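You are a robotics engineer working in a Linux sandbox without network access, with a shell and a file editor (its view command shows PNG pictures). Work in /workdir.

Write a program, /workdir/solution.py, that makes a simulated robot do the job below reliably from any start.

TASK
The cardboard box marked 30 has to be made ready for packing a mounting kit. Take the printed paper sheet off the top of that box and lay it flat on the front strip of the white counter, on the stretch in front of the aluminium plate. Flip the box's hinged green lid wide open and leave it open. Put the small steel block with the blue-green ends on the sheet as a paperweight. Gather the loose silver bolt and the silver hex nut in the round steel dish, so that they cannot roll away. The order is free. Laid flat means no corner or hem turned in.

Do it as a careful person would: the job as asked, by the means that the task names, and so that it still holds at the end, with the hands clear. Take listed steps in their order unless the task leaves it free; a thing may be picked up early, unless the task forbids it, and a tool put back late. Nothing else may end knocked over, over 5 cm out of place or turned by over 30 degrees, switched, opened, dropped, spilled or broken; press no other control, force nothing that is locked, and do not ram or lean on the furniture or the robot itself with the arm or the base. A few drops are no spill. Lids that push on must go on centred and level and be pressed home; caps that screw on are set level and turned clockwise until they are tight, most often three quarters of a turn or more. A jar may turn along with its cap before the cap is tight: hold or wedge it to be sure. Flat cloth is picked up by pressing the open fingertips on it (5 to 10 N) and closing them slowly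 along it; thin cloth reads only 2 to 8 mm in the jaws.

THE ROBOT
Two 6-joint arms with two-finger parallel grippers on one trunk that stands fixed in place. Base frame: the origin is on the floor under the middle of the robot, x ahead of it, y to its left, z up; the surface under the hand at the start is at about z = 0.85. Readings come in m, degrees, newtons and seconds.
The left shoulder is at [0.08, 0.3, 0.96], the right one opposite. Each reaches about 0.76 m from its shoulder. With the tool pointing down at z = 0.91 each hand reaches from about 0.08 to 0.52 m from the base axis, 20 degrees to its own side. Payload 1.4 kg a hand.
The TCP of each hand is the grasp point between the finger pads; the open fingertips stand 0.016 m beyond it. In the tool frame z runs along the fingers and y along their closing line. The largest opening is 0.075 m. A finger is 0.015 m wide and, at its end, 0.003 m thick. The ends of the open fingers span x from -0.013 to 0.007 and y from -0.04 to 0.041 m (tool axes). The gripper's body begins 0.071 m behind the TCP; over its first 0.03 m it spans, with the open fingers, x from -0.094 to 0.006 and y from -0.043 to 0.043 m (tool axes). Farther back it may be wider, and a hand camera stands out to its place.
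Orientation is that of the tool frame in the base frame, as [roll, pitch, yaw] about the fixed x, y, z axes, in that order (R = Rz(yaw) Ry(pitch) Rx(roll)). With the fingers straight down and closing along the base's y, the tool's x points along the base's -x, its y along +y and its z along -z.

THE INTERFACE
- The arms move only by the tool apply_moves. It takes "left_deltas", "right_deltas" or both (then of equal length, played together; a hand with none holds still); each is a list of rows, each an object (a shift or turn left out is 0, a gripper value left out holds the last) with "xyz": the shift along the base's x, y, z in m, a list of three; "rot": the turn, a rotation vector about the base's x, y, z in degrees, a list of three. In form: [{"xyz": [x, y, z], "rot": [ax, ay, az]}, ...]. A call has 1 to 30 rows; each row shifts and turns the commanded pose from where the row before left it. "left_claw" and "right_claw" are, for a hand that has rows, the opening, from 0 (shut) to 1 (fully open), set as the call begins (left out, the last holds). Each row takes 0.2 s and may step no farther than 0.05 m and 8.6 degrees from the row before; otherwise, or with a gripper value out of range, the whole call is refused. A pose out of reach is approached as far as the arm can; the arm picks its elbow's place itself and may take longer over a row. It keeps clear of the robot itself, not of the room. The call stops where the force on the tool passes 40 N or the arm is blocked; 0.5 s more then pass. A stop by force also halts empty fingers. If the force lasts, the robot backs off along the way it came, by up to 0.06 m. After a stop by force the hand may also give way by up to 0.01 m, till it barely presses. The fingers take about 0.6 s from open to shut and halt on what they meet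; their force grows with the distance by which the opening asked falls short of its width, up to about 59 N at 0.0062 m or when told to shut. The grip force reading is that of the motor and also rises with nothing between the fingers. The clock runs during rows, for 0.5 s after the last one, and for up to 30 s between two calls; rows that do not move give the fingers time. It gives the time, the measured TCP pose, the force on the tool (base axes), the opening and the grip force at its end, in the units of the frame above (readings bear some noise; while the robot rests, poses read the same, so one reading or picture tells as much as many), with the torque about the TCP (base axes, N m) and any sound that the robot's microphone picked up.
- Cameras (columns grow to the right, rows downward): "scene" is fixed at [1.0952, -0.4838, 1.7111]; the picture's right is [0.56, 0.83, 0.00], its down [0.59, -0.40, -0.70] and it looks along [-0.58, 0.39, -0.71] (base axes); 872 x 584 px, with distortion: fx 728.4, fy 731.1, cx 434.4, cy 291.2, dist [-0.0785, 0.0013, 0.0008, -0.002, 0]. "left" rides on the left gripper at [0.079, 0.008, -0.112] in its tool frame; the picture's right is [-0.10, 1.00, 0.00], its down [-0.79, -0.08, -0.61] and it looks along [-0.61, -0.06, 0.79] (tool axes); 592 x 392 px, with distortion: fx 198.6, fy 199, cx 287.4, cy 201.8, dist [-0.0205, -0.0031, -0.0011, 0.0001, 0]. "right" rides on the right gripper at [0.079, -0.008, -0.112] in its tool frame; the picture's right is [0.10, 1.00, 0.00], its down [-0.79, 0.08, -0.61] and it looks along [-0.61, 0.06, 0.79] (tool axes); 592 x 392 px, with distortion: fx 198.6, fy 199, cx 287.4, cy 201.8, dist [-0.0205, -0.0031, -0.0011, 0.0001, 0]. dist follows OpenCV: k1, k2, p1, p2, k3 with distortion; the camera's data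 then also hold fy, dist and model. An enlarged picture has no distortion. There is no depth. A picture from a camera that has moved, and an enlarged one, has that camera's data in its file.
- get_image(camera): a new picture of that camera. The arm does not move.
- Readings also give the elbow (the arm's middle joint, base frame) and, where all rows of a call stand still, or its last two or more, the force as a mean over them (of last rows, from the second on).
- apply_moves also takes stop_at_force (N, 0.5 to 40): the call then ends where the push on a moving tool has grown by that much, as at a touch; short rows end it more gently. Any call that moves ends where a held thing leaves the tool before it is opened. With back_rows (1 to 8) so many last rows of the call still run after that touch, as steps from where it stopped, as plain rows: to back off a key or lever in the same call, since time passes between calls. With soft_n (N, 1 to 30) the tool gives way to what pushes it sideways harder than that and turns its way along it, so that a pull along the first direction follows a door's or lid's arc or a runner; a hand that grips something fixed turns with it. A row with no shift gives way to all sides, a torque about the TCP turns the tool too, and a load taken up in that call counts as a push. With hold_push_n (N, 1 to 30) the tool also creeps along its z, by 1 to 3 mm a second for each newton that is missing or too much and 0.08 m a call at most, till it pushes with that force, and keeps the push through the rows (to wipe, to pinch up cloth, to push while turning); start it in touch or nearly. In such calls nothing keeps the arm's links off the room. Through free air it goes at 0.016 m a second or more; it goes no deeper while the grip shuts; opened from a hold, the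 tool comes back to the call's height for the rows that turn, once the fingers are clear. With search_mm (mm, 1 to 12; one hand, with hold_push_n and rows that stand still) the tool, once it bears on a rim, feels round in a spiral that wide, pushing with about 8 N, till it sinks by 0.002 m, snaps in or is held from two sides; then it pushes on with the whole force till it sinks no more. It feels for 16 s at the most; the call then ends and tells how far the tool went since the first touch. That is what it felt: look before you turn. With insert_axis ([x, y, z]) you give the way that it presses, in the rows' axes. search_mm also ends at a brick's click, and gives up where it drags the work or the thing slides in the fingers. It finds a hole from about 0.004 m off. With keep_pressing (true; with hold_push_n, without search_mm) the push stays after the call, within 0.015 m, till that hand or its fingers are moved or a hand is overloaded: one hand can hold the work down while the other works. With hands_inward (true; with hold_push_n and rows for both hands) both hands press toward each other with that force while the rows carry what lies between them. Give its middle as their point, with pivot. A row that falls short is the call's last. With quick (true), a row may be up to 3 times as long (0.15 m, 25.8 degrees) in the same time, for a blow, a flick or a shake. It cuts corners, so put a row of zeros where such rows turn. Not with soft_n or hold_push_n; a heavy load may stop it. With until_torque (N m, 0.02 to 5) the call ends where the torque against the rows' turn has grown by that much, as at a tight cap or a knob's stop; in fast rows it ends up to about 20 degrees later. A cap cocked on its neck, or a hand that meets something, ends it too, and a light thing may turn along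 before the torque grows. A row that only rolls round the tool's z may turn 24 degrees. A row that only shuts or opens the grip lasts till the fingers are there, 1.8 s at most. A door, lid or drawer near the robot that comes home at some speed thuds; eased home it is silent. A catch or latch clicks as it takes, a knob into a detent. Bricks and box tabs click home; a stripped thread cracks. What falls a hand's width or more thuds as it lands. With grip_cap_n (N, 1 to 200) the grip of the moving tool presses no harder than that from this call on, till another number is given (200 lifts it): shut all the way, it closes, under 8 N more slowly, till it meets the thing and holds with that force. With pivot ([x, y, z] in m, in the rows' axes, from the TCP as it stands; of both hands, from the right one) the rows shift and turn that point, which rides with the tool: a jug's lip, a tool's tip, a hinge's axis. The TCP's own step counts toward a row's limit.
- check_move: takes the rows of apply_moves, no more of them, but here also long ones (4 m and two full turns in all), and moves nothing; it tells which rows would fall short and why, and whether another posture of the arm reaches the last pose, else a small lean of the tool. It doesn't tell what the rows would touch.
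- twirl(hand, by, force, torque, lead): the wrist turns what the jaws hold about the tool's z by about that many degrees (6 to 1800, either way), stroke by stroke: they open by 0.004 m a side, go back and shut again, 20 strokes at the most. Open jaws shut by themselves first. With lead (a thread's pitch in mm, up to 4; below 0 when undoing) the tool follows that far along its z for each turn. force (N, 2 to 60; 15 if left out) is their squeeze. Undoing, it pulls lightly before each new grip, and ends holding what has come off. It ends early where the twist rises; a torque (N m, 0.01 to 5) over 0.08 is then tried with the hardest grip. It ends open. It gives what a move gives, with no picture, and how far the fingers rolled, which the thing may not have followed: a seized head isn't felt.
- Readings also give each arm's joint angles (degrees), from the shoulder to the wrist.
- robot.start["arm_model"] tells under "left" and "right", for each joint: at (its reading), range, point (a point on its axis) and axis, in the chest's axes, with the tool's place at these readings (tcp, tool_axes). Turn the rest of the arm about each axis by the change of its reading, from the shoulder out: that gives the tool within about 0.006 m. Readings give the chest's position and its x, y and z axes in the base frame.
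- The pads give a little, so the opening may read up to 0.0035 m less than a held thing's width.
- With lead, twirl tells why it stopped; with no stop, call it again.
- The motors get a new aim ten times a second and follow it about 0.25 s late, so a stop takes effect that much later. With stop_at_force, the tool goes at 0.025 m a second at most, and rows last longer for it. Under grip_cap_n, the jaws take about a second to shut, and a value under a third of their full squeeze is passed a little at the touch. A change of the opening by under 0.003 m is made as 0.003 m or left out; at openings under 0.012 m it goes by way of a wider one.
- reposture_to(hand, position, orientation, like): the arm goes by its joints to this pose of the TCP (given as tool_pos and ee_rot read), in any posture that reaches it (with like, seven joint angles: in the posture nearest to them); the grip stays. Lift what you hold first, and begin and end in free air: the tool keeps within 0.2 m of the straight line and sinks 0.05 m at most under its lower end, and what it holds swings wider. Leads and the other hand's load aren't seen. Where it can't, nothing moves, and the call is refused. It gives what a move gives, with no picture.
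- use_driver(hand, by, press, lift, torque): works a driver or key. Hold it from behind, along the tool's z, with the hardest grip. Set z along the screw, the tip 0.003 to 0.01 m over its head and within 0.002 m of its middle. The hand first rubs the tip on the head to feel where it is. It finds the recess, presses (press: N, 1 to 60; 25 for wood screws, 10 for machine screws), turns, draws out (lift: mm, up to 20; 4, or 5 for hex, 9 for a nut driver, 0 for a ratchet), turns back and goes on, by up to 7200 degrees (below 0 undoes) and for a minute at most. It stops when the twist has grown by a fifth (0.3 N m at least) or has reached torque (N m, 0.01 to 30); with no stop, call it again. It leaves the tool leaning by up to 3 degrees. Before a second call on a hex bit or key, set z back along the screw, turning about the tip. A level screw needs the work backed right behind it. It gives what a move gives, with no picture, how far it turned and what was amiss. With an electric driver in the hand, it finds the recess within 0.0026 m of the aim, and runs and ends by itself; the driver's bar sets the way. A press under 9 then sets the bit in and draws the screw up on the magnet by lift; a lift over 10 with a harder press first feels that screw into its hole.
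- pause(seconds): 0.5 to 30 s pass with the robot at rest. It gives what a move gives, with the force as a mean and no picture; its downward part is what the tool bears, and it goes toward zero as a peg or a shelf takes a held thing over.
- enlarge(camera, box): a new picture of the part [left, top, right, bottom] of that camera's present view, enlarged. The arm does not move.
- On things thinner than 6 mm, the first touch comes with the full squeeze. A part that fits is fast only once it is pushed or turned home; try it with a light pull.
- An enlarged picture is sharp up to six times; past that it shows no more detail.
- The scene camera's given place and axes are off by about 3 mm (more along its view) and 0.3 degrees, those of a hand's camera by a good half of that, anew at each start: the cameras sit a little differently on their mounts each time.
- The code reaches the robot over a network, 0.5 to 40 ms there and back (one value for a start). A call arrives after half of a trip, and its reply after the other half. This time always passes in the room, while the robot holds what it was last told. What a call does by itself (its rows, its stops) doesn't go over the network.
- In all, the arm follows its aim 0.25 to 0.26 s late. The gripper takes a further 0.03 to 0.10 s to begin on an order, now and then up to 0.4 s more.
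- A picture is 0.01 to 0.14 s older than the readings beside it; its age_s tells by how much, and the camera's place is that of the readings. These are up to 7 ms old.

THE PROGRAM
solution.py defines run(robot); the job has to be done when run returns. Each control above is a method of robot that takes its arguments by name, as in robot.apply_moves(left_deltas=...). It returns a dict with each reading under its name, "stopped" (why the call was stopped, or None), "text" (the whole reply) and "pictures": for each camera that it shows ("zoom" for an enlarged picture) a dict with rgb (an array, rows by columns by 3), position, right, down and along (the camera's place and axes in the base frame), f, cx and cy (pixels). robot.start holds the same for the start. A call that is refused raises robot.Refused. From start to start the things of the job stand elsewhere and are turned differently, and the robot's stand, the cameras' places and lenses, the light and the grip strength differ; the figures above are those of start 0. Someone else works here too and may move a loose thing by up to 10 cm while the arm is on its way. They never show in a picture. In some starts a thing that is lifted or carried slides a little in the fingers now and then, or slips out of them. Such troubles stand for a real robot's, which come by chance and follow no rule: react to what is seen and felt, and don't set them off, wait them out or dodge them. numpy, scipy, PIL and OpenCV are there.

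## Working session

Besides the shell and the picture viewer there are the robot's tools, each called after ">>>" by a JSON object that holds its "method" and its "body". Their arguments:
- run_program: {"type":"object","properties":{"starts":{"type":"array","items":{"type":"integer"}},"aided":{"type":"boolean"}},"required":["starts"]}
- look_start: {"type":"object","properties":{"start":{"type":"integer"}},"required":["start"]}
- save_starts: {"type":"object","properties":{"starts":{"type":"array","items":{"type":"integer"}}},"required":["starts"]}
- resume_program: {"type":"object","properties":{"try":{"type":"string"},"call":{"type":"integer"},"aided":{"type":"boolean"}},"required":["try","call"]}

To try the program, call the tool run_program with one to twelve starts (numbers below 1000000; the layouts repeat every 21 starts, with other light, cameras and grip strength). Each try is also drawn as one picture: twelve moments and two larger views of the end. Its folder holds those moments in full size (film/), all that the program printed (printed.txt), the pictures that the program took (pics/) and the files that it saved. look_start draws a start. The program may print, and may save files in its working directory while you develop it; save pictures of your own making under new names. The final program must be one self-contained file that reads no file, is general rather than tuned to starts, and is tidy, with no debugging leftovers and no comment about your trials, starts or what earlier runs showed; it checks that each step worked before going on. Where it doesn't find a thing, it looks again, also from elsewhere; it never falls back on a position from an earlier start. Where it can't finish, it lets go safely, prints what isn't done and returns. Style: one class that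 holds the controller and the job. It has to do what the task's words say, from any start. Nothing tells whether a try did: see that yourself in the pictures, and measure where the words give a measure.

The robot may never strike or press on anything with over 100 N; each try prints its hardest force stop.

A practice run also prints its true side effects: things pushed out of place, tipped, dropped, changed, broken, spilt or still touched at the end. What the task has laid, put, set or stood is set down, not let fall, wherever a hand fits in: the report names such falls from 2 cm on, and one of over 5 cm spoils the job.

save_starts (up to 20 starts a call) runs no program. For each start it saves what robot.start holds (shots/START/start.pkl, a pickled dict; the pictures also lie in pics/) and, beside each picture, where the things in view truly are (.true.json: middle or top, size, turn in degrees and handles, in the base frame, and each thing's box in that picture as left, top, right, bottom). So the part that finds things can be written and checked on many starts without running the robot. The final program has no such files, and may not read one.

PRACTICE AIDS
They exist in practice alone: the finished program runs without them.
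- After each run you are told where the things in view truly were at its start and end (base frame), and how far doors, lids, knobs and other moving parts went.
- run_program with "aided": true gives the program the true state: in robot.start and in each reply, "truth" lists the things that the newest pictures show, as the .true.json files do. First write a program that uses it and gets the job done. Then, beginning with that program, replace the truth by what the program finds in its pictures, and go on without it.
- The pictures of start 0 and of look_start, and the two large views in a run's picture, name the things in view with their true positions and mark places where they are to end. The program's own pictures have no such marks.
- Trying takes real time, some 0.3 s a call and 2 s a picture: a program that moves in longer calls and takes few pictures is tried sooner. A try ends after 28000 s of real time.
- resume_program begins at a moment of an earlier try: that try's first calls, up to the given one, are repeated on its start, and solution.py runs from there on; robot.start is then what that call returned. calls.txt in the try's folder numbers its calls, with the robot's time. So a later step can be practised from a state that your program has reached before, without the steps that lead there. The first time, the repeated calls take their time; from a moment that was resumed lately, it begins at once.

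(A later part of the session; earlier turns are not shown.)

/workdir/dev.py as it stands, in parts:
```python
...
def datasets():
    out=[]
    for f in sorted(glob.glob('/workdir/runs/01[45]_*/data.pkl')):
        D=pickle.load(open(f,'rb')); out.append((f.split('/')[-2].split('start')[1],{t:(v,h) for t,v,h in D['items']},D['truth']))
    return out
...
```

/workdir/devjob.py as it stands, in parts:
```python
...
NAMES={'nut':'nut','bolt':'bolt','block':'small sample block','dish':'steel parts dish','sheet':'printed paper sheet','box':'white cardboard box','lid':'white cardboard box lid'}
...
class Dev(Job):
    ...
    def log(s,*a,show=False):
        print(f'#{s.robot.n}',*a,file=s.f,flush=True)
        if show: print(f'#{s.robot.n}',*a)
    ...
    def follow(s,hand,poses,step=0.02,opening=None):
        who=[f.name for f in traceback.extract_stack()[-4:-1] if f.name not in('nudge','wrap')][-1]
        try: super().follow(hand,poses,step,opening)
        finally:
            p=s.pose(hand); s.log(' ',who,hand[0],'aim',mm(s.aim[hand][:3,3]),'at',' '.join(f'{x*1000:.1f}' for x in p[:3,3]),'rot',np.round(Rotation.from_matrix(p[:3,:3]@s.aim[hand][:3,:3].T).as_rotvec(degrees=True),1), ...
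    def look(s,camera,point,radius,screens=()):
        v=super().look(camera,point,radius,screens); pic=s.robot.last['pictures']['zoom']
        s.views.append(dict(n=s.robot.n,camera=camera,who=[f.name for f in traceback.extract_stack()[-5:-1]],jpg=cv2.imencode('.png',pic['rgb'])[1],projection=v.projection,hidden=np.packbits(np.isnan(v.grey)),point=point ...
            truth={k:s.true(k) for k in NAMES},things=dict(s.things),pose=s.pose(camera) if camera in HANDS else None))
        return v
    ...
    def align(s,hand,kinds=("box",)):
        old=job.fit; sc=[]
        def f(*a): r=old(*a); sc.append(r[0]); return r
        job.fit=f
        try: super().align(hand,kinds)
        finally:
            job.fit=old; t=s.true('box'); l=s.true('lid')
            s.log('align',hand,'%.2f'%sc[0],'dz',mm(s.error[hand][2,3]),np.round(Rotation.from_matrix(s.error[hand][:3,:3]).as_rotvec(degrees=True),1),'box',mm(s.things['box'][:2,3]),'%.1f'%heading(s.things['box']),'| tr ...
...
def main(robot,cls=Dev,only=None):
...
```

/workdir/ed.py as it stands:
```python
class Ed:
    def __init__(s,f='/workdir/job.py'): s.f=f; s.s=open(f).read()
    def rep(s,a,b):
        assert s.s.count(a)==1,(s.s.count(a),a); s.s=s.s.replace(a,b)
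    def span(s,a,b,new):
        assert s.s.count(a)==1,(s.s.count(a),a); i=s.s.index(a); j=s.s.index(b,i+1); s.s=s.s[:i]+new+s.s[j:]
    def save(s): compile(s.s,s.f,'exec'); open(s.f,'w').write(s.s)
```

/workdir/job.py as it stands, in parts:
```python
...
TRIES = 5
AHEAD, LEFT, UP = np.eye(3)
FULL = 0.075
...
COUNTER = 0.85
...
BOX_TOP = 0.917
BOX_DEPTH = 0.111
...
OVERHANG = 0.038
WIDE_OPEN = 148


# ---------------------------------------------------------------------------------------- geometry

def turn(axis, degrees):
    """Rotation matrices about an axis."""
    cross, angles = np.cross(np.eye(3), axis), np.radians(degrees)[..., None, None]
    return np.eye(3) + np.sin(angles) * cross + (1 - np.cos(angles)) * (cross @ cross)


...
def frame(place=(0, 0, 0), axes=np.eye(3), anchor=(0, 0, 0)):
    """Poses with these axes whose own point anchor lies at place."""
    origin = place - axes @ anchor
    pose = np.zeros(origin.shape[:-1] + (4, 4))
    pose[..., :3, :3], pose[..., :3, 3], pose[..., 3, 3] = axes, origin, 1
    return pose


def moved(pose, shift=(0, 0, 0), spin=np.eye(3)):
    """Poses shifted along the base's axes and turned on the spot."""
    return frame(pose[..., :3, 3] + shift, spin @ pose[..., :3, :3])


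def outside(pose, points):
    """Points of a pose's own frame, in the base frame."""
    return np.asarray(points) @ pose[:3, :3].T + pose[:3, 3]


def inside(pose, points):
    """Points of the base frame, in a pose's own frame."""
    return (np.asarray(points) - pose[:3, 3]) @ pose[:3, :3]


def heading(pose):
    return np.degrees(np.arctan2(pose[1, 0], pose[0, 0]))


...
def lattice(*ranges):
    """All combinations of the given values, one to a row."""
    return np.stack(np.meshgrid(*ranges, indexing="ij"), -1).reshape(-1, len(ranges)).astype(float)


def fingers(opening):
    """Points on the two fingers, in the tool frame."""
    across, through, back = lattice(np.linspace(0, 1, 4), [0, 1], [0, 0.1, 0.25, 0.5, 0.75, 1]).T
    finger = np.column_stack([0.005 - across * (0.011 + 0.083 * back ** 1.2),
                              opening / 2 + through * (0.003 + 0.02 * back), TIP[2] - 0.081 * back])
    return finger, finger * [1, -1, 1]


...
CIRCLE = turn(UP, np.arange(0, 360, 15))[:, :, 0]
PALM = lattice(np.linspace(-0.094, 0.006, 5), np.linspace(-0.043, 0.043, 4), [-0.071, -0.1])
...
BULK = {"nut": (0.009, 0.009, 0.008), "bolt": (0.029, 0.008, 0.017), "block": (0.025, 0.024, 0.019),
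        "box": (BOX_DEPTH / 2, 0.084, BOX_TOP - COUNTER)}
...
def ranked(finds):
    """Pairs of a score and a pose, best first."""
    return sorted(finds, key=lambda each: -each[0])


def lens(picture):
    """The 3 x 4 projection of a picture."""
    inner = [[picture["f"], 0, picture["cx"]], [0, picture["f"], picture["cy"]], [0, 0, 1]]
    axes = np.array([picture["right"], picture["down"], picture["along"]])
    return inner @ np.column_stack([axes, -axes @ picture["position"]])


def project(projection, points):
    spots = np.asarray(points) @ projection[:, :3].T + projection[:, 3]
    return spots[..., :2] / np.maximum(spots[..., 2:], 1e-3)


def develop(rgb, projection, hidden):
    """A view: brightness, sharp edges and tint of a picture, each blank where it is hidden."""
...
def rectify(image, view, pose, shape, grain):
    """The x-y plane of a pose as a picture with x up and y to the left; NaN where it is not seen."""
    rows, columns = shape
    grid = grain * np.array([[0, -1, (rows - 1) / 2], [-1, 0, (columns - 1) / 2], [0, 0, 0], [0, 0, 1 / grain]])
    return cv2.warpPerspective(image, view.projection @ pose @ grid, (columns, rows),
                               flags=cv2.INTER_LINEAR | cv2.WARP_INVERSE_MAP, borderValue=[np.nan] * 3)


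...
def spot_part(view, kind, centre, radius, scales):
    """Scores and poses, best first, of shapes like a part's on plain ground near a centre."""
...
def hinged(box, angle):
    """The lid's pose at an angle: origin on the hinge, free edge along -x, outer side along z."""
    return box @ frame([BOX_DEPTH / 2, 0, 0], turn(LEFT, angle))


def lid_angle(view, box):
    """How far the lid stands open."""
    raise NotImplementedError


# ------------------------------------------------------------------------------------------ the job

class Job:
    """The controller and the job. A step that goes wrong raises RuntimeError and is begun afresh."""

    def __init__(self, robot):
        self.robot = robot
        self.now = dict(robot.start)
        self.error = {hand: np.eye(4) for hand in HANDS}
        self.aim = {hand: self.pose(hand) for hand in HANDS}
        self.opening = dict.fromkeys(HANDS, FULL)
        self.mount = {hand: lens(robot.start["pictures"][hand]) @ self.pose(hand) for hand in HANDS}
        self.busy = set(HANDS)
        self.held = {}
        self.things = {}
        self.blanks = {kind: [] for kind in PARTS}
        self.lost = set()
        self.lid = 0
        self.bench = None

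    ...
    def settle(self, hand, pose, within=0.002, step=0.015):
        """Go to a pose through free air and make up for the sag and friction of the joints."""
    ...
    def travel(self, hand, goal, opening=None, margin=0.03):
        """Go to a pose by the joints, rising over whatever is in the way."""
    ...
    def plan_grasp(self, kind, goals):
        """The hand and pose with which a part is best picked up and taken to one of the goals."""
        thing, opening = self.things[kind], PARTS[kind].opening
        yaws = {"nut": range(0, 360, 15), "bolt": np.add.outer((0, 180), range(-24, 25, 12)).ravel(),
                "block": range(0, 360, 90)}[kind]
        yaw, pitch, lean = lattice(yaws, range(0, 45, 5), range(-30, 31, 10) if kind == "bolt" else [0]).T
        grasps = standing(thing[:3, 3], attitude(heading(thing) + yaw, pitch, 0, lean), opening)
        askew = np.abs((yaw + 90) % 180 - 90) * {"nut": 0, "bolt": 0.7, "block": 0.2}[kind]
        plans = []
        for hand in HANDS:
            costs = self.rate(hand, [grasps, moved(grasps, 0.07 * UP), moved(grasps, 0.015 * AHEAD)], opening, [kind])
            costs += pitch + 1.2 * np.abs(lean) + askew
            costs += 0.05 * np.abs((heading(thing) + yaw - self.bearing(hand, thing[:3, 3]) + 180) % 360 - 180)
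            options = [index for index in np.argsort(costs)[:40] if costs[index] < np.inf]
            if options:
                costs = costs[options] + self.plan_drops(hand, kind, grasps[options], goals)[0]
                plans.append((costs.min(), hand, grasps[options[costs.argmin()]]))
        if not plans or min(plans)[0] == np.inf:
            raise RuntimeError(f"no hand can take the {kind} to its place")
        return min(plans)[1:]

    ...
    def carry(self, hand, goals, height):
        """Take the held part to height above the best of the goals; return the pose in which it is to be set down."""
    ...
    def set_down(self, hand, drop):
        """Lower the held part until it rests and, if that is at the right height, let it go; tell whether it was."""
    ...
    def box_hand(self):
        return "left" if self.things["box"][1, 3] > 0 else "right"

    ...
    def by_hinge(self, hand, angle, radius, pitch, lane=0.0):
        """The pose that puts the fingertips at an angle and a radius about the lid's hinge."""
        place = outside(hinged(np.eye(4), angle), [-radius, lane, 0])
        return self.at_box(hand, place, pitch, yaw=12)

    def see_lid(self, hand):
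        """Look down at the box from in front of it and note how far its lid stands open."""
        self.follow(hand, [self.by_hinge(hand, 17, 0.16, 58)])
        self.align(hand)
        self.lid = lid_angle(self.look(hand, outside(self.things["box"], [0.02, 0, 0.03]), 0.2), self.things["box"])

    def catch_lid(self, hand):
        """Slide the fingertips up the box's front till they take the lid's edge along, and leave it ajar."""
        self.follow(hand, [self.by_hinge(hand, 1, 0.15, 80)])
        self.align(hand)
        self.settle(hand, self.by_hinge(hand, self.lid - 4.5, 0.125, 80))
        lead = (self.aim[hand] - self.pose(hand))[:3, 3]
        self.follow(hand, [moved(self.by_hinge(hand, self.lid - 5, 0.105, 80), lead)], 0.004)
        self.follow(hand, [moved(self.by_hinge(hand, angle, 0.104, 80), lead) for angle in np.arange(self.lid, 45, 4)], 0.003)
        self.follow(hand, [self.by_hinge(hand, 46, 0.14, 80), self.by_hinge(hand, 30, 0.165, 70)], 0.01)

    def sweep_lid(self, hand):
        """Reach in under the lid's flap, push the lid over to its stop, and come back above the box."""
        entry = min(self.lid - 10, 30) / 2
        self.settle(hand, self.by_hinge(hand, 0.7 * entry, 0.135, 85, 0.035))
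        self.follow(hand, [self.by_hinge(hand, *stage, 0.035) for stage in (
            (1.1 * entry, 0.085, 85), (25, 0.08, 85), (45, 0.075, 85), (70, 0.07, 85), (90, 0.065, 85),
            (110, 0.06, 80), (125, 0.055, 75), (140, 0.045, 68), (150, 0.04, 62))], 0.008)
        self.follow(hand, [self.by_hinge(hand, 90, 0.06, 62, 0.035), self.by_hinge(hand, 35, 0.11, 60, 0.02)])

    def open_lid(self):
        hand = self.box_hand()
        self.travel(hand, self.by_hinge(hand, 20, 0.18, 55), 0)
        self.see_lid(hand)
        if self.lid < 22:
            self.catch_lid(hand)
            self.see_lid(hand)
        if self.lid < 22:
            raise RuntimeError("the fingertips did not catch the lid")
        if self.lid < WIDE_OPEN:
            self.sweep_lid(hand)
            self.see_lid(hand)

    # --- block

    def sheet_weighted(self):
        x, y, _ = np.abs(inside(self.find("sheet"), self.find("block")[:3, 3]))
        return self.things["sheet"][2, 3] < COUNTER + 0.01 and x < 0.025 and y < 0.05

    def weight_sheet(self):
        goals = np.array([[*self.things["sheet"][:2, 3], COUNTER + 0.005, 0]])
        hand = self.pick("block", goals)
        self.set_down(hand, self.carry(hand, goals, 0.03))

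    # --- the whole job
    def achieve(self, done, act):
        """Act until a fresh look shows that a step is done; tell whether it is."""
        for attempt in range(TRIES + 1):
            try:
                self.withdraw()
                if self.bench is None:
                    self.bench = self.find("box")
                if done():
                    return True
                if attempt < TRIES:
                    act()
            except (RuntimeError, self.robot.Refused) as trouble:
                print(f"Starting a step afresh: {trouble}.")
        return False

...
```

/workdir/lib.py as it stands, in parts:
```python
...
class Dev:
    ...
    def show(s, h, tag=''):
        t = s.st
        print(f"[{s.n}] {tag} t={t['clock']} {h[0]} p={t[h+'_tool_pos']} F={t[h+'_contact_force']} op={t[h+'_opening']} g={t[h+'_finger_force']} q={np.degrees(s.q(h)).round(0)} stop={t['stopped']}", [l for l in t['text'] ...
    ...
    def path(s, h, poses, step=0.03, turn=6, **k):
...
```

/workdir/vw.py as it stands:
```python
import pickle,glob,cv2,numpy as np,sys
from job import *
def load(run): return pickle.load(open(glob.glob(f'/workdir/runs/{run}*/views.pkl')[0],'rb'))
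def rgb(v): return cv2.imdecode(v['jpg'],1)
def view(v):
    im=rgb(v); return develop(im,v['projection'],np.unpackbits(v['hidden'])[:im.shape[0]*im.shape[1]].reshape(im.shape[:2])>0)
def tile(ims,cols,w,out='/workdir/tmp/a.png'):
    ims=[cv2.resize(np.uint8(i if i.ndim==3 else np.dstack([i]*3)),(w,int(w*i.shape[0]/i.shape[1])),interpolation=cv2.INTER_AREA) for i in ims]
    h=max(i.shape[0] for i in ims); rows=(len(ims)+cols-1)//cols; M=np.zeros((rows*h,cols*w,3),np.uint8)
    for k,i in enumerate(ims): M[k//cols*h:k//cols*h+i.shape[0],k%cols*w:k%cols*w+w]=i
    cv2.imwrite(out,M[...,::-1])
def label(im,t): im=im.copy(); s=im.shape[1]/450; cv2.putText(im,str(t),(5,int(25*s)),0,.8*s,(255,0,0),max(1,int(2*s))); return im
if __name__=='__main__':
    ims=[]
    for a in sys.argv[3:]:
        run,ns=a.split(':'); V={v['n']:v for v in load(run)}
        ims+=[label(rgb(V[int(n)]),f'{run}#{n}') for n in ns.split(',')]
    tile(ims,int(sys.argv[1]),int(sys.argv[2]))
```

View /workdir/tmp/a.png

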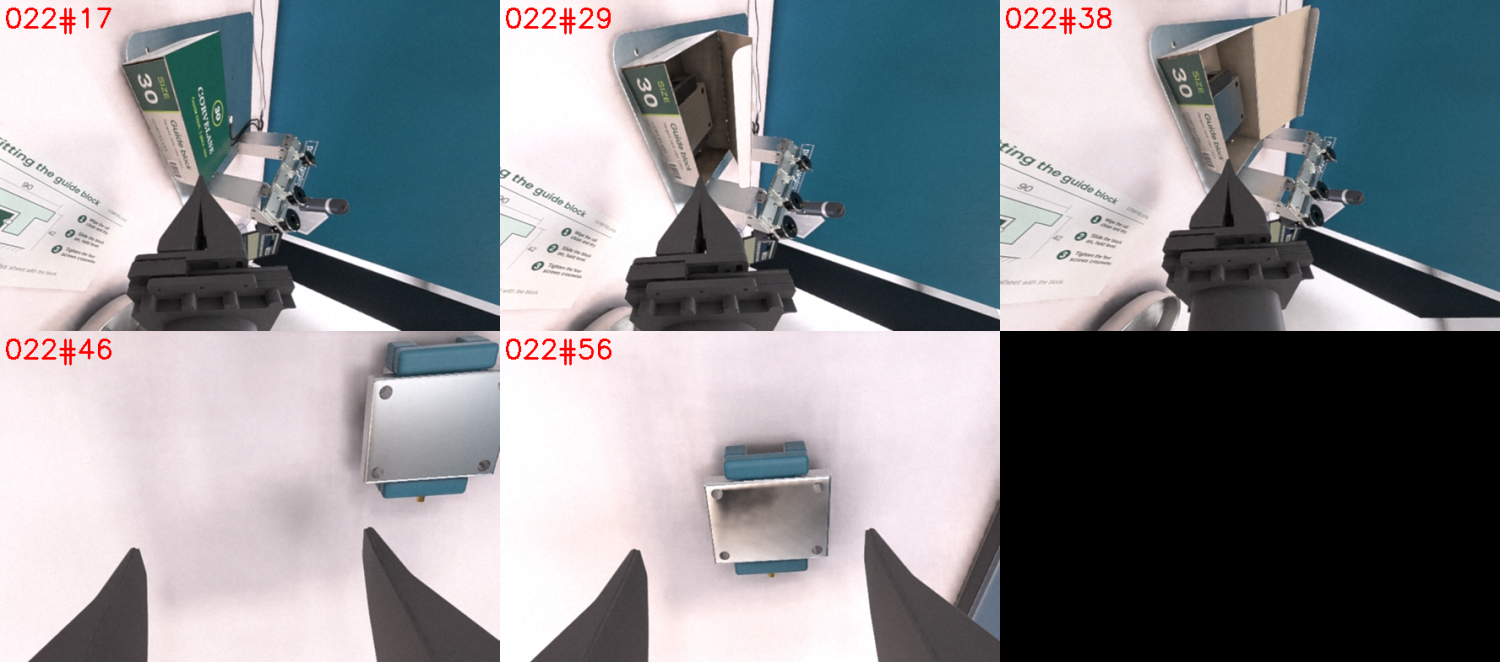

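```bash
cd /workdir
cat collect.py | cut -c1-200; cat dev.py | cut -c1-200; python - <<'E'
import dev
D=dev.datasets()
k=list(D)[0] if isinstance(D,dict) else 0
d=D[k]; print(type(D),type(d),list(d)[:40] if isinstance(d,dict) else len(d))
E
```

```text
import sys,pickle; sys.path.insert(0,'/workdir')
from core import *
def run(robot):
    d=Core(robot); D={'items':[]}; T={}
    def note():
        for t in d.now.get('truth',[]): T[t['name']]=t
    def keep(tag,v,h=None):
        note(); D['items'].append((tag,v,h and (h,d.pose(h),d.joints(h),d.now[h+'_opening'])))
    def park(h): d.travel(h,np.array([0.27,0.36*SIDE[h],1.03]),attitude(16*SIDE[h],25),opening=FULL)
    note()
    for h in HANDS: d.nudge(h,[0,0,0.08],0.03); park(h)
    sc=d.picture('scene'); keep('scene',sc)
    B=np.array(T['printed paper sheet']['centre'])
    keep('z_sheet',d.close_up('scene',sc,B,0.12))
    for n in ('nut','bolt','small sample block','steel parts dish'):
        if n in T: keep('z_'+n,d.close_up('scene',sc,np.array(T[n]['centre']),0.09 if 'dish' in n else 0.06))
    for n in ('nut','bolt','small sample block'):
        h='left' if 'block' in n else 'right'; P=np.array(T[n]['centre']); s=SIDE[h]
        az=np.degrees(np.arctan2(P[1]-0.3*s,P[0]-0.06)); ps=np.arange(5,50,5.)
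        A=attitude(az+0*ps,ps); ok=d.inverse(h,np.tile(P+[0,0,0.045],(len(ps),1)),A)[1]; R=A[np.argmax(ok)]
        w=FULL if 'block' in n else 0.05
        d.travel(h,P+[0,0,0.12]-0.03*R[:,2]*[1,1,0],attitude(az,max(25,ps[np.argmax(ok)]+10)),opening=w); d.follow(h,[(P+[0,0,0.05]-0.012*R[:,2],R)])
        v=d.picture(h); keep('h_'+n,v,h); keep('hz_'+n,d.close_up(h,v,P,0.055),h)
        d.nudge(h,[-0.03,0,0.06],0.03)
        if n!='nut': park(h)
    h='left' if B[1]>0 else 'right'; s=SIDE[h]
    for tag,off,pit,w in (('b_far',[-0.13,0,0.06],50,FULL),('b_drag',[-0.09,0,0.025],45,FULL),('b_grip',[-0.12,0,0.02],78,0.034),('b_lid',[-0.10,-0.03*s,0.0],80,0)):
        R=attitude(-10*s,pit,90*s)
        (d.travel(h,B+off,R,opening=w) if tag=='b_far' else d.follow(h,[(B+off,R)],opening=w))
        v=d.picture(h); keep(tag,v,h)
        if tag in ('b_drag','b_lid'): keep(tag+'_z',d.close_up(h,v,B+[-0.055,0.01*s,-0.02],0.09),h)
    D['truth']=T; pickle.dump(D,open('data.pkl','wb'))
import pickle,glob,cv2,numpy as np
def datasets():
    out=[]
    for f in sorted(glob.glob('/workdir/runs/01[45]_*/data.pkl')):
        D=pickle.load(open(f,'rb')); out.append((f.split('/')[-2].split('start')[1],{t:(v,h) for t,v,h in D['items']},D['truth']))
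    return out
def undist(v):
    if 'dist' not in v: return v
    K=np.array([[v['f'],0,v['cx']],[0,v.get('fy',v['f']),v['cy']],[0,0,1]]); N=K.copy(); N[1,1]=v['f']
    return dict(v,rgb=cv2.undistort(v['rgb'],K,np.array(v['dist']),None,N))
NAMES={'nut':'nut','bolt':'bolt','block':'small sample block','dish':'steel parts dish'}
<class 'list'> <class 'tuple'> 3
```

```bash
cd /workdir && python - <<'E'
from ed import Ed
e=Ed()
e.span('# The height of a part','# Half the length','''# The height of a part's middle; its convex pieces, bare and blue-green; the yaws in which it looks different;
# the width at which it is gripped, and the opening with which the fingers come down round it.
PARTS = {
    "nut": SimpleNamespace(
        middle=0.004, bare=[np.vstack([0.0086 * CIRCLE + z * UP for z in (-0.004, 0.004)])], teal=[],
        yaws=[0], width=0.017, opening=0.045),
    "bolt": SimpleNamespace(
        middle=0.007, bare=[lattice([-0.029, 0.022], [-0.004, 0.004], [-0.004, 0.003]),
                            lattice([0.022, 0.029], [-0.0075, 0.0075], [-0.005, 0.008])], teal=[],
        yaws=range(0, 360, 5), width=0.010, opening=0.04),
    "block": SimpleNamespace(
        middle=0.010, bare=[lattice([-0.0165, 0.0165], [-0.0235, 0.0235], [-0.002, 0.009])],
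        teal=[lattice([0.0165 * end, 0.0235 * end], [-0.016, 0.016], [-0.009, 0.007]) for end in (-1, 1)],
        yaws=range(0, 180, 4), width=0.047, opening=FULL),
}
''')
e.span('def develop(rgb, projection, hidden):','def rectify','''def develop(rgb, projection, hidden):
    """A view: brightness, sharp edges and tint of a picture, each blank where it is hidden."""
    rgb = rgb.astype(np.float32) + 10
    grey = np.log(rgb.mean(2))
    bright = grey >= np.percentile(grey, 70)
    relief = np.exp((grey - np.median(grey[bright])) / 2)
    relief = cv2.GaussianBlur(relief, (0, 0), 0.8) - cv2.GaussianBlur(relief, (0, 0), SHARP)
    steps = [250 * cv2.Sobel(relief, -1, *order) for order in ((1, 0), (0, 1))]
    floor = max(FLOOR, 4 * np.median(np.hypot(*steps)[bright]))
    edges = np.float32(cv2.Canny(*np.int16(steps), floor, 2 * floor, L2gradient=True) > 0)
    edges = np.minimum(1, 2.5 * cv2.GaussianBlur(edges, (0, 0), 0.7))
    tint = np.log(cv2.GaussianBlur(rgb, (0, 0), 1) / np.median(rgb[bright], 0))
    grey[hidden] = edges[hidden] = tint[hidden] = np.nan
    return SimpleNamespace(grey=grey, edges=edges, tint=tint, projection=projection,
                           eye=-np.linalg.solve(projection[:, :3], projection[:, 3]))


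''')
e.span('def spot_part(view, kind, centre, radius, scales):','def hinged','''def spot_part(view, kind, centre, radius, scales):
    """Scores and poses, best first, of what has a part's shape and colours and lies on plain ground near a centre."""
    part, grain = PARTS[kind], 0.001 if radius < 0.1 else 0.0015
    level = frame(centre + part.middle * UP)
    size = 2 * int((1.5 * BULK[kind][0] + 0.014) / grain) + 1
    span = 2 * int(radius / grain) + size
    edges = np.nan_to_num(rectify(view.edges, view, level, (2 * span, 2 * span), grain / 2)) > 0.4
    edges = cv2.morphologyEx(np.uint8(edges), cv2.MORPH_CLOSE, np.ones((round(CLOSE / grain) | 1,) * 2))
    gaps = ndimage.label(1 - edges)[0]
    solid = edges | (np.bincount(gaps.ravel())[gaps] * (grain / 2) ** 2 < 4 * BULK[kind][0] * BULK[kind][1])
    tint = np.nan_to_num(rectify(view.tint, view, level, (span, span), grain))
    seen = np.dstack([cv2.resize(np.float32(solid), (span, span), interpolation=cv2.INTER_AREA),
                      np.clip((tint[..., 1:].min(2) - tint[..., 0] - 0.25) / 0.2, 0, 1)])

    eye, tried, maps = view.eye - level[:3, 3], lattice(part.yaws, scales), []
    for yaw, scale in tried:
        pieces = [(scale * piece @ turn(UP, yaw).T - eye, 1 + (index >= len(part.bare)))
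                  for index, piece in enumerate(part.bare + part.teal)]
        drawn = np.zeros((size, size), np.uint8)
        for rays, colour in sorted(pieces, key=lambda each: -np.linalg.norm(each[0].mean(0)[:2])):
            pixels = size // 2 - (eye - rays * eye[2] / rays[:, 2:])[:, 1::-1] / grain
            cv2.fillConvexPoly(drawn, cv2.convexHull(np.int32(8 * pixels + 0.5)), colour, shift=3)
        away = grain * cv2.distanceTransform(np.uint8(drawn == 0), cv2.DIST_L2, 3)
        whole, bare, teal, border = (area / max(area.sum(), 1) for area in (
            drawn > 0, drawn == 1, drawn == 2, (away > grain) & (away < 0.008)))
        model = np.dstack([(whole - 1.5 * border) * (0.25 if part.teal else 1), teal - bare - 2 * border])
        maps.append(cv2.matchTemplate(seen, np.float32(model), cv2.TM_CCORR))
    scores, choices = np.max(maps, 0), np.argmax(maps, 0)
    peaks = np.argwhere((scores == ndimage.maximum_filter(scores, size // 2)) & (scores > 0.2))
    return ranked((scores[row, column], frame(centre + grain * np.array([len(scores) // 2 - row, len(scores) // 2 - column, 0]),
                                              turn(UP, tried[choices[row, column], 0]))) for row, column in peaks)


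''')
e.rep('TRIES = 5\n','TRIES = 5\nSHARP, FLOOR, CLOSE = 3, 16, 0.007\n')
e.save()
E
cat > t_parts.py <<'E'
import sys,dev,job,glob,pickle
from vw import *
from devjob import NAMES,mm
def cases(runs=None,old=True):
    C=[]
    if old:
      for n,D,T in dev.datasets():
        for k in PARTS:
            t=T[NAMES[k]]
            for tag in ('z_','hz_'):
                v,h=D[tag+NAMES[k]]; P=lens(v); hid=np.zeros(v['rgb'].shape[:2],np.uint8)
                if h:
                    pose=frame(np.array(h[1][0]),np.array(h[1][1]))
                    for piece in (*fingers(h[3]),PALM):
                        pad=(outside(pose,piece)[:,None]+.003*lattice(*[(-1,1)]*3)).reshape(-1,3); cv2.fillConvexPoly(hid,cv2.convexHull(np.int32(project(P,pad))),1)
                C.append(dict(id=f'{n}{tag}',kind=k,hand=bool(h),rgb=v['rgb'],P=P,hid=hid>0,centre=np.array([*t['centre'][:2],COUNTER]),r=.04 if h else .015,t=t))
    for f in sorted(glob.glob('runs/*/views.pkl')):
        run=f.split('/')[1]
        if runs and run[:3] not in runs: continue
        for v in pickle.load(open(f,'rb')):
            k=v.get('kind')
            if k in PARTS and v['truth'][k] and v['search']<.1 and np.hypot(*(np.array(v['truth'][k]['centre'][:2])-v['centre'][:2]))<v['search']+.005 and v['centre'][2]<.86:
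                im=rgb(v); hid=np.unpackbits(v['hidden'])[:im.shape[0]*im.shape[1]].reshape(im.shape[:2])>0
                C.append(dict(id=f"{run[:3]}s{run.split('start')[1]}#{v['n']}",kind=k,hand=v['camera']!='scene',rgb=im,P=v['projection'],hid=hid,centre=np.array(v['centre']),r=v['search'],t=v['truth'][k]))
    return C
def run(c):
    out=spot_part(develop(c['rgb'],c['P'],c['hid']),c['kind'],c['centre'],c['r'],[0.86,0.93,1,1.08,1.16] if c['hand'] else [1])
    if not out: return 0,99,99,None
    s,p=out[0]; return s,1000*np.hypot(*(p[:2,3]-c['t']['centre'][:2])),(heading(p)-c['t']['yaw']+90)%180-90,p
def overlay(c,p):
    im=c['rgb'].copy(); part=PARTS[c['kind']]
    if p is not None:
        for piece in part.bare+part.teal: cv2.polylines(im,[cv2.convexHull(np.int32(project(c['P'],outside(p,piece+part.middle*UP))))],True,(255,0,0),1)
    return im
def report(C,show=False):
    R=[run(c) for c in C]
    for k in PARTS:
        for h in (False,True):
            r=[(x,c) for x,c in zip(R,C) if c['kind']==k and c['hand']==h]
            if r: print(k,'hand' if h else 'scene',len(r),'min/med %.2f %.2f'%(min(x[0] for x,_ in r),np.median([x[0] for x,_ in r])),'maxerr %.0f'%max(x[1] for x,_ in r),'' if k=='nut' else 'maxyaw %.0f'%max(abs(x[2]) for x,_ in r),[(c['id'],round(float(x[0]),2)) for x,c in sorted(r,key=lambda e:e[0][0])[:3]] if show else '')
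    return R
if __name__=='__main__':
    C=cases(['017','022'])
    for job.SHARP,job.FLOOR in ((3,16),(3,10),(5,16),(5,24),(50,16)):
        print(job.SHARP,job.FLOOR); report(C)
E
time python t_parts.py
```

```text
3 16
nut scene 10 min/med 0.66 0.93 maxerr 12  
nut hand 14 min/med 0.69 0.88 maxerr 33  
bolt scene 9 min/med 0.75 0.87 maxerr 11 maxyaw 3 
bolt hand 12 min/med 0.78 0.85 maxerr 10 maxyaw 13 
block scene 19 min/med 0.69 0.77 maxerr 14 maxyaw 2 
block hand 9 min/med 0.65 0.81 maxerr 28 maxyaw 6 
3 10
nut scene 10 min/med 0.65 0.94 maxerr 12  
nut hand 14 min/med 0.72 0.92 maxerr 32  
bolt scene 9 min/med 0.68 0.87 maxerr 11 maxyaw 3 
bolt hand 12 min/med 0.81 0.85 maxerr 9 maxyaw 8 
block scene 19 min/med 0.66 0.76 maxerr 14 maxyaw 4 
block hand 9 min/med 0.66 0.81 maxerr 28 maxyaw 6 
5 16
nut scene 10 min/med 0.65 0.94 maxerr 12  
nut hand 14 min/med 0.66 0.87 maxerr 33  
bolt scene 9 min/med 0.78 0.86 maxerr 11 maxyaw 3 
bolt hand 12 min/med 0.80 0.86 maxerr 10 maxyaw 8 
block scene 19 min/med 0.68 0.76 maxerr 14 maxyaw 3 
block hand 9 min/med 0.65 0.81 maxerr 28 maxyaw 6 
5 24
nut scene 10 min/med 0.69 0.91 maxerr 12  
nut hand 14 min/med 0.58 0.88 maxerr 32  
bolt scene 9 min/med 0.79 0.86 maxerr 11 maxyaw 5 
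bolt hand 12 min/med 0.53 0.84 maxerr 10 maxyaw 13 
block scene 19 min/med 0.69 0.77 maxerr 14 maxyaw 4 
block hand 9 min/med 0.55 0.82 maxerr 28 maxyaw 6 
50 16
nut scene 10 min/med 0.68 0.92 maxerr 13  
nut hand 14 min/med 0.69 0.86 maxerr 33  
bolt scene 9 min/med 0.78 0.86 maxerr 12 maxyaw 3 
bolt hand 12 min/med 0.72 0.81 maxerr 11 maxyaw 8 
block scene 19 min/med 0.67 0.74 maxerr 14 maxyaw 3 
block hand 9 min/med 0.66 0.82 maxerr 29 maxyaw 3 
real	2m13.760s
user	2m8.520s
sys	0m0.831s
```

```bash
cd /workdir && python - <<'E'
from ed import Ed
e=Ed()
e.rep('SHARP, FLOOR, CLOSE = 3, 16, 0.007\n',''); e.rep('(0, 0), SHARP)','(0, 0), 4)'); e.rep('max(FLOOR,','max(13,'); e.rep('CLOSE / grain','0.007 / grain')
e.save()
E
python - <<'E'
from t_parts import *
C=[c for c in cases(['022']) if c['kind']=='block' and c['hand']]
ims=[overlay(c,run(c)[3]) for c in C[-6:]]
tile(ims,3,400)
V={v['n']:v for v in load('022')}
for n,pts in ((17,dict(green=(205,130),front=(170,130),wall=(350,100),plate=(235,60),counter=(60,100))),(29,dict(flap=(242,120),inside=(215,60),front=(170,135))),(38,dict(kraft=(270,70),kflap=(305,60),inside=(245,70),front=(200,130)))):
    w=view(V[n]); s=w.grey.shape[1]/500
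    print(n,w.grey.shape,{k:np.round(np.nanmedian(w.tint[int(y*s)-3:int(y*s)+4,int(x*s)-3:int(x*s)+4].reshape(-1,3),0).astype(float),2).tolist() for k,(x,y) in pts.items()})
E
```

```text
17 (393, 592) {'green': [-1.15, -0.75, -0.84], 'front': [-0.24, -0.29, -0.34], 'wall': [-1.79, -0.92, -0.73], 'plate': [-1.25, -0.84, -0.69], 'counter': [0.02, 0.04, 0.05]}
29 (393, 592) {'flap': [0.0, 0.02, 0.01], 'inside': [-1.25, -1.35, -1.47], 'front': [-0.27, -0.32, -0.37]}
38 (393, 592) {'kraft': [-0.11, -0.18, -0.29], 'kflap': [-0.67, -0.73, -0.81], 'inside': [-0.75, -0.84, -0.96], 'front': [-0.3, -0.36, -0.4]}
```

View /workdir/tmp/a.png

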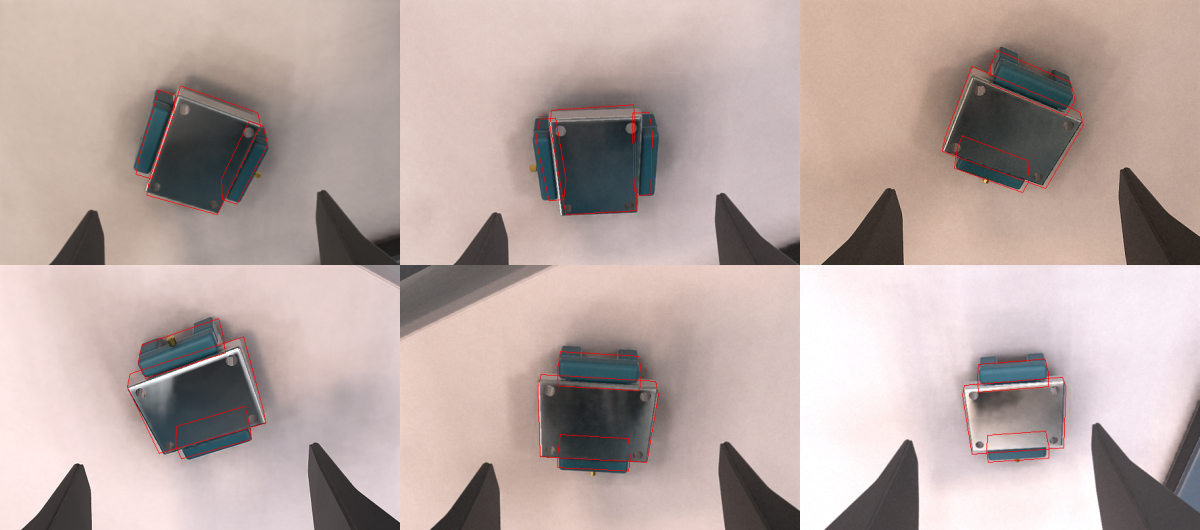

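```bash
cd /workdir && python - <<'E'
from ed import Ed
e=Ed()
e.rep('teal - bare - 2 * border','teal - 0.5 * bare - 2 * border')
e.span('def lid_angle(view, box):','# ----------------------------------------------------------------','''def lid_angle(view, box):
    """How far the lid stands open, by where its green outside, its brown inside and its white flap show."""
    red, green, blue = np.moveaxis(view.tint, 2, 0)
    looks = (green - red > 0.2) & (green - blue > -0.03), red - blue > 0.1, (green > -0.4) & (np.abs(red - blue) < 0.1)
    votes = [np.where(np.isnan(red), 0, 2 * each - 1) for each in looks]

    def support(angle):
        lid, drawn = hinged(box, angle), np.zeros(red.shape, np.uint8)
        eye, flap = inside(lid, view.eye), min(0.02, BOX_DEPTH * np.radians(angle))
        for corners, colour in ((lattice([-BOX_DEPTH, 0], [-0.08, 0.08], [0]), 1 if eye[2] > 0 else 2),
                                (lattice([-BOX_DEPTH], [-0.08, 0.08], [-flap, 0]), 3 if eye[0] < -BOX_DEPTH else 2)):
            cv2.fillConvexPoly(drawn, cv2.convexHull(np.int32(project(view.projection, outside(lid, corners)))), colour)
        return sum(each[drawn == colour].sum() for colour, each in enumerate(votes, 1))

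    return max(range(0, 166, 3), key=support)


''')
e.span('    def catch_lid(self, hand):','    def sweep_lid','''    def catch_lid(self, hand):
        """Slide the fingertips up the box's front till they take the lid's edge along, and leave it ajar."""
        self.follow(hand, [self.by_hinge(hand, 1, 0.15, 80)])
        self.align(hand)
        self.settle(hand, self.by_hinge(hand, self.lid - 5, 0.122, 80))
        lead = (self.aim[hand] - self.pose(hand))[:3, 3]
        push = min(0.006 + 0.002 * self.attempt, 0.01)
        arc = [moved(self.by_hinge(hand, angle, BOX_DEPTH, 80), lead + (push + 0.00007 * angle) * self.things["box"][:3, 0])
               for angle in np.arange(self.lid - 5, 48, 4)]
        self.follow(hand, arc, 0.003)
        self.follow(hand, [self.by_hinge(hand, 48, 0.14, 80), self.by_hinge(hand, 30, 0.165, 70)], 0.01)

''')
e.rep('(150, 0.04, 62)','(153, 0.04, 62)')
e.span('    def open_lid(self):','    # --- block','''    def open_lid(self):
        if "sheet" not in self.things or self.things["sheet"][2, 3] > BOX_TOP - 0.01:
            raise RuntimeError("the sheet may still be on the lid")
        hand = self.box_hand()
        self.travel(hand, self.by_hinge(hand, 20, 0.18, 55), 0)
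        self.see_lid(hand)
        if self.lid < AJAR:
            self.catch_lid(hand)
            self.see_lid(hand)
        if self.lid < AJAR:
            raise RuntimeError("the fingertips did not catch the lid")
        if self.lid < WIDE_OPEN:
            self.sweep_lid(hand)
            self.see_lid(hand)

''')
e.rep('WIDE_OPEN = 148\n','AJAR, WIDE_OPEN = 25, 147\n')
e.rep('''    def weight_sheet(self):
''','''    def weight_sheet(self):
        if self.things["sheet"][2, 3] > COUNTER + 0.01:
            raise RuntimeError("the sheet is not on the counter")
''')
e.rep('''        self.set_down(hand, self.carry(hand, goals, 0.03))
''','''        if not self.set_down(hand, self.carry(hand, goals, 0.03)):
            raise RuntimeError("something is in the block's way")
''')
e.rep('''"block": range(0, 360, 90)}[kind]''','''"block": range(0, 360, 90)}[kind]''')
e.rep('''        for attempt in range(TRIES + 1):
            try:''','''        for self.attempt in range(TRIES + 1):
            try:''')
e.rep('if attempt < TRIES:','if self.attempt < TRIES:')
e.rep('        self.lid = 0\n','        self.lid = self.attempt = 0\n')
e.save()
E
python - <<'E'
from vw import *
V={v['n']:v for v in load('022')}
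for n in (17,29,38): print(lid_angle(view(V[n]),V[n]['things']['box']),V[n]['truth']['lid']['now'])
E
cat > solution.py <<'E'
import sys; sys.path.insert(0,'/workdir')
import devjob,job
job.TRIES=3
def run(robot): devjob.main(robot)
E
```

```text
0 -0.0
42 39.1
162 157.2
```

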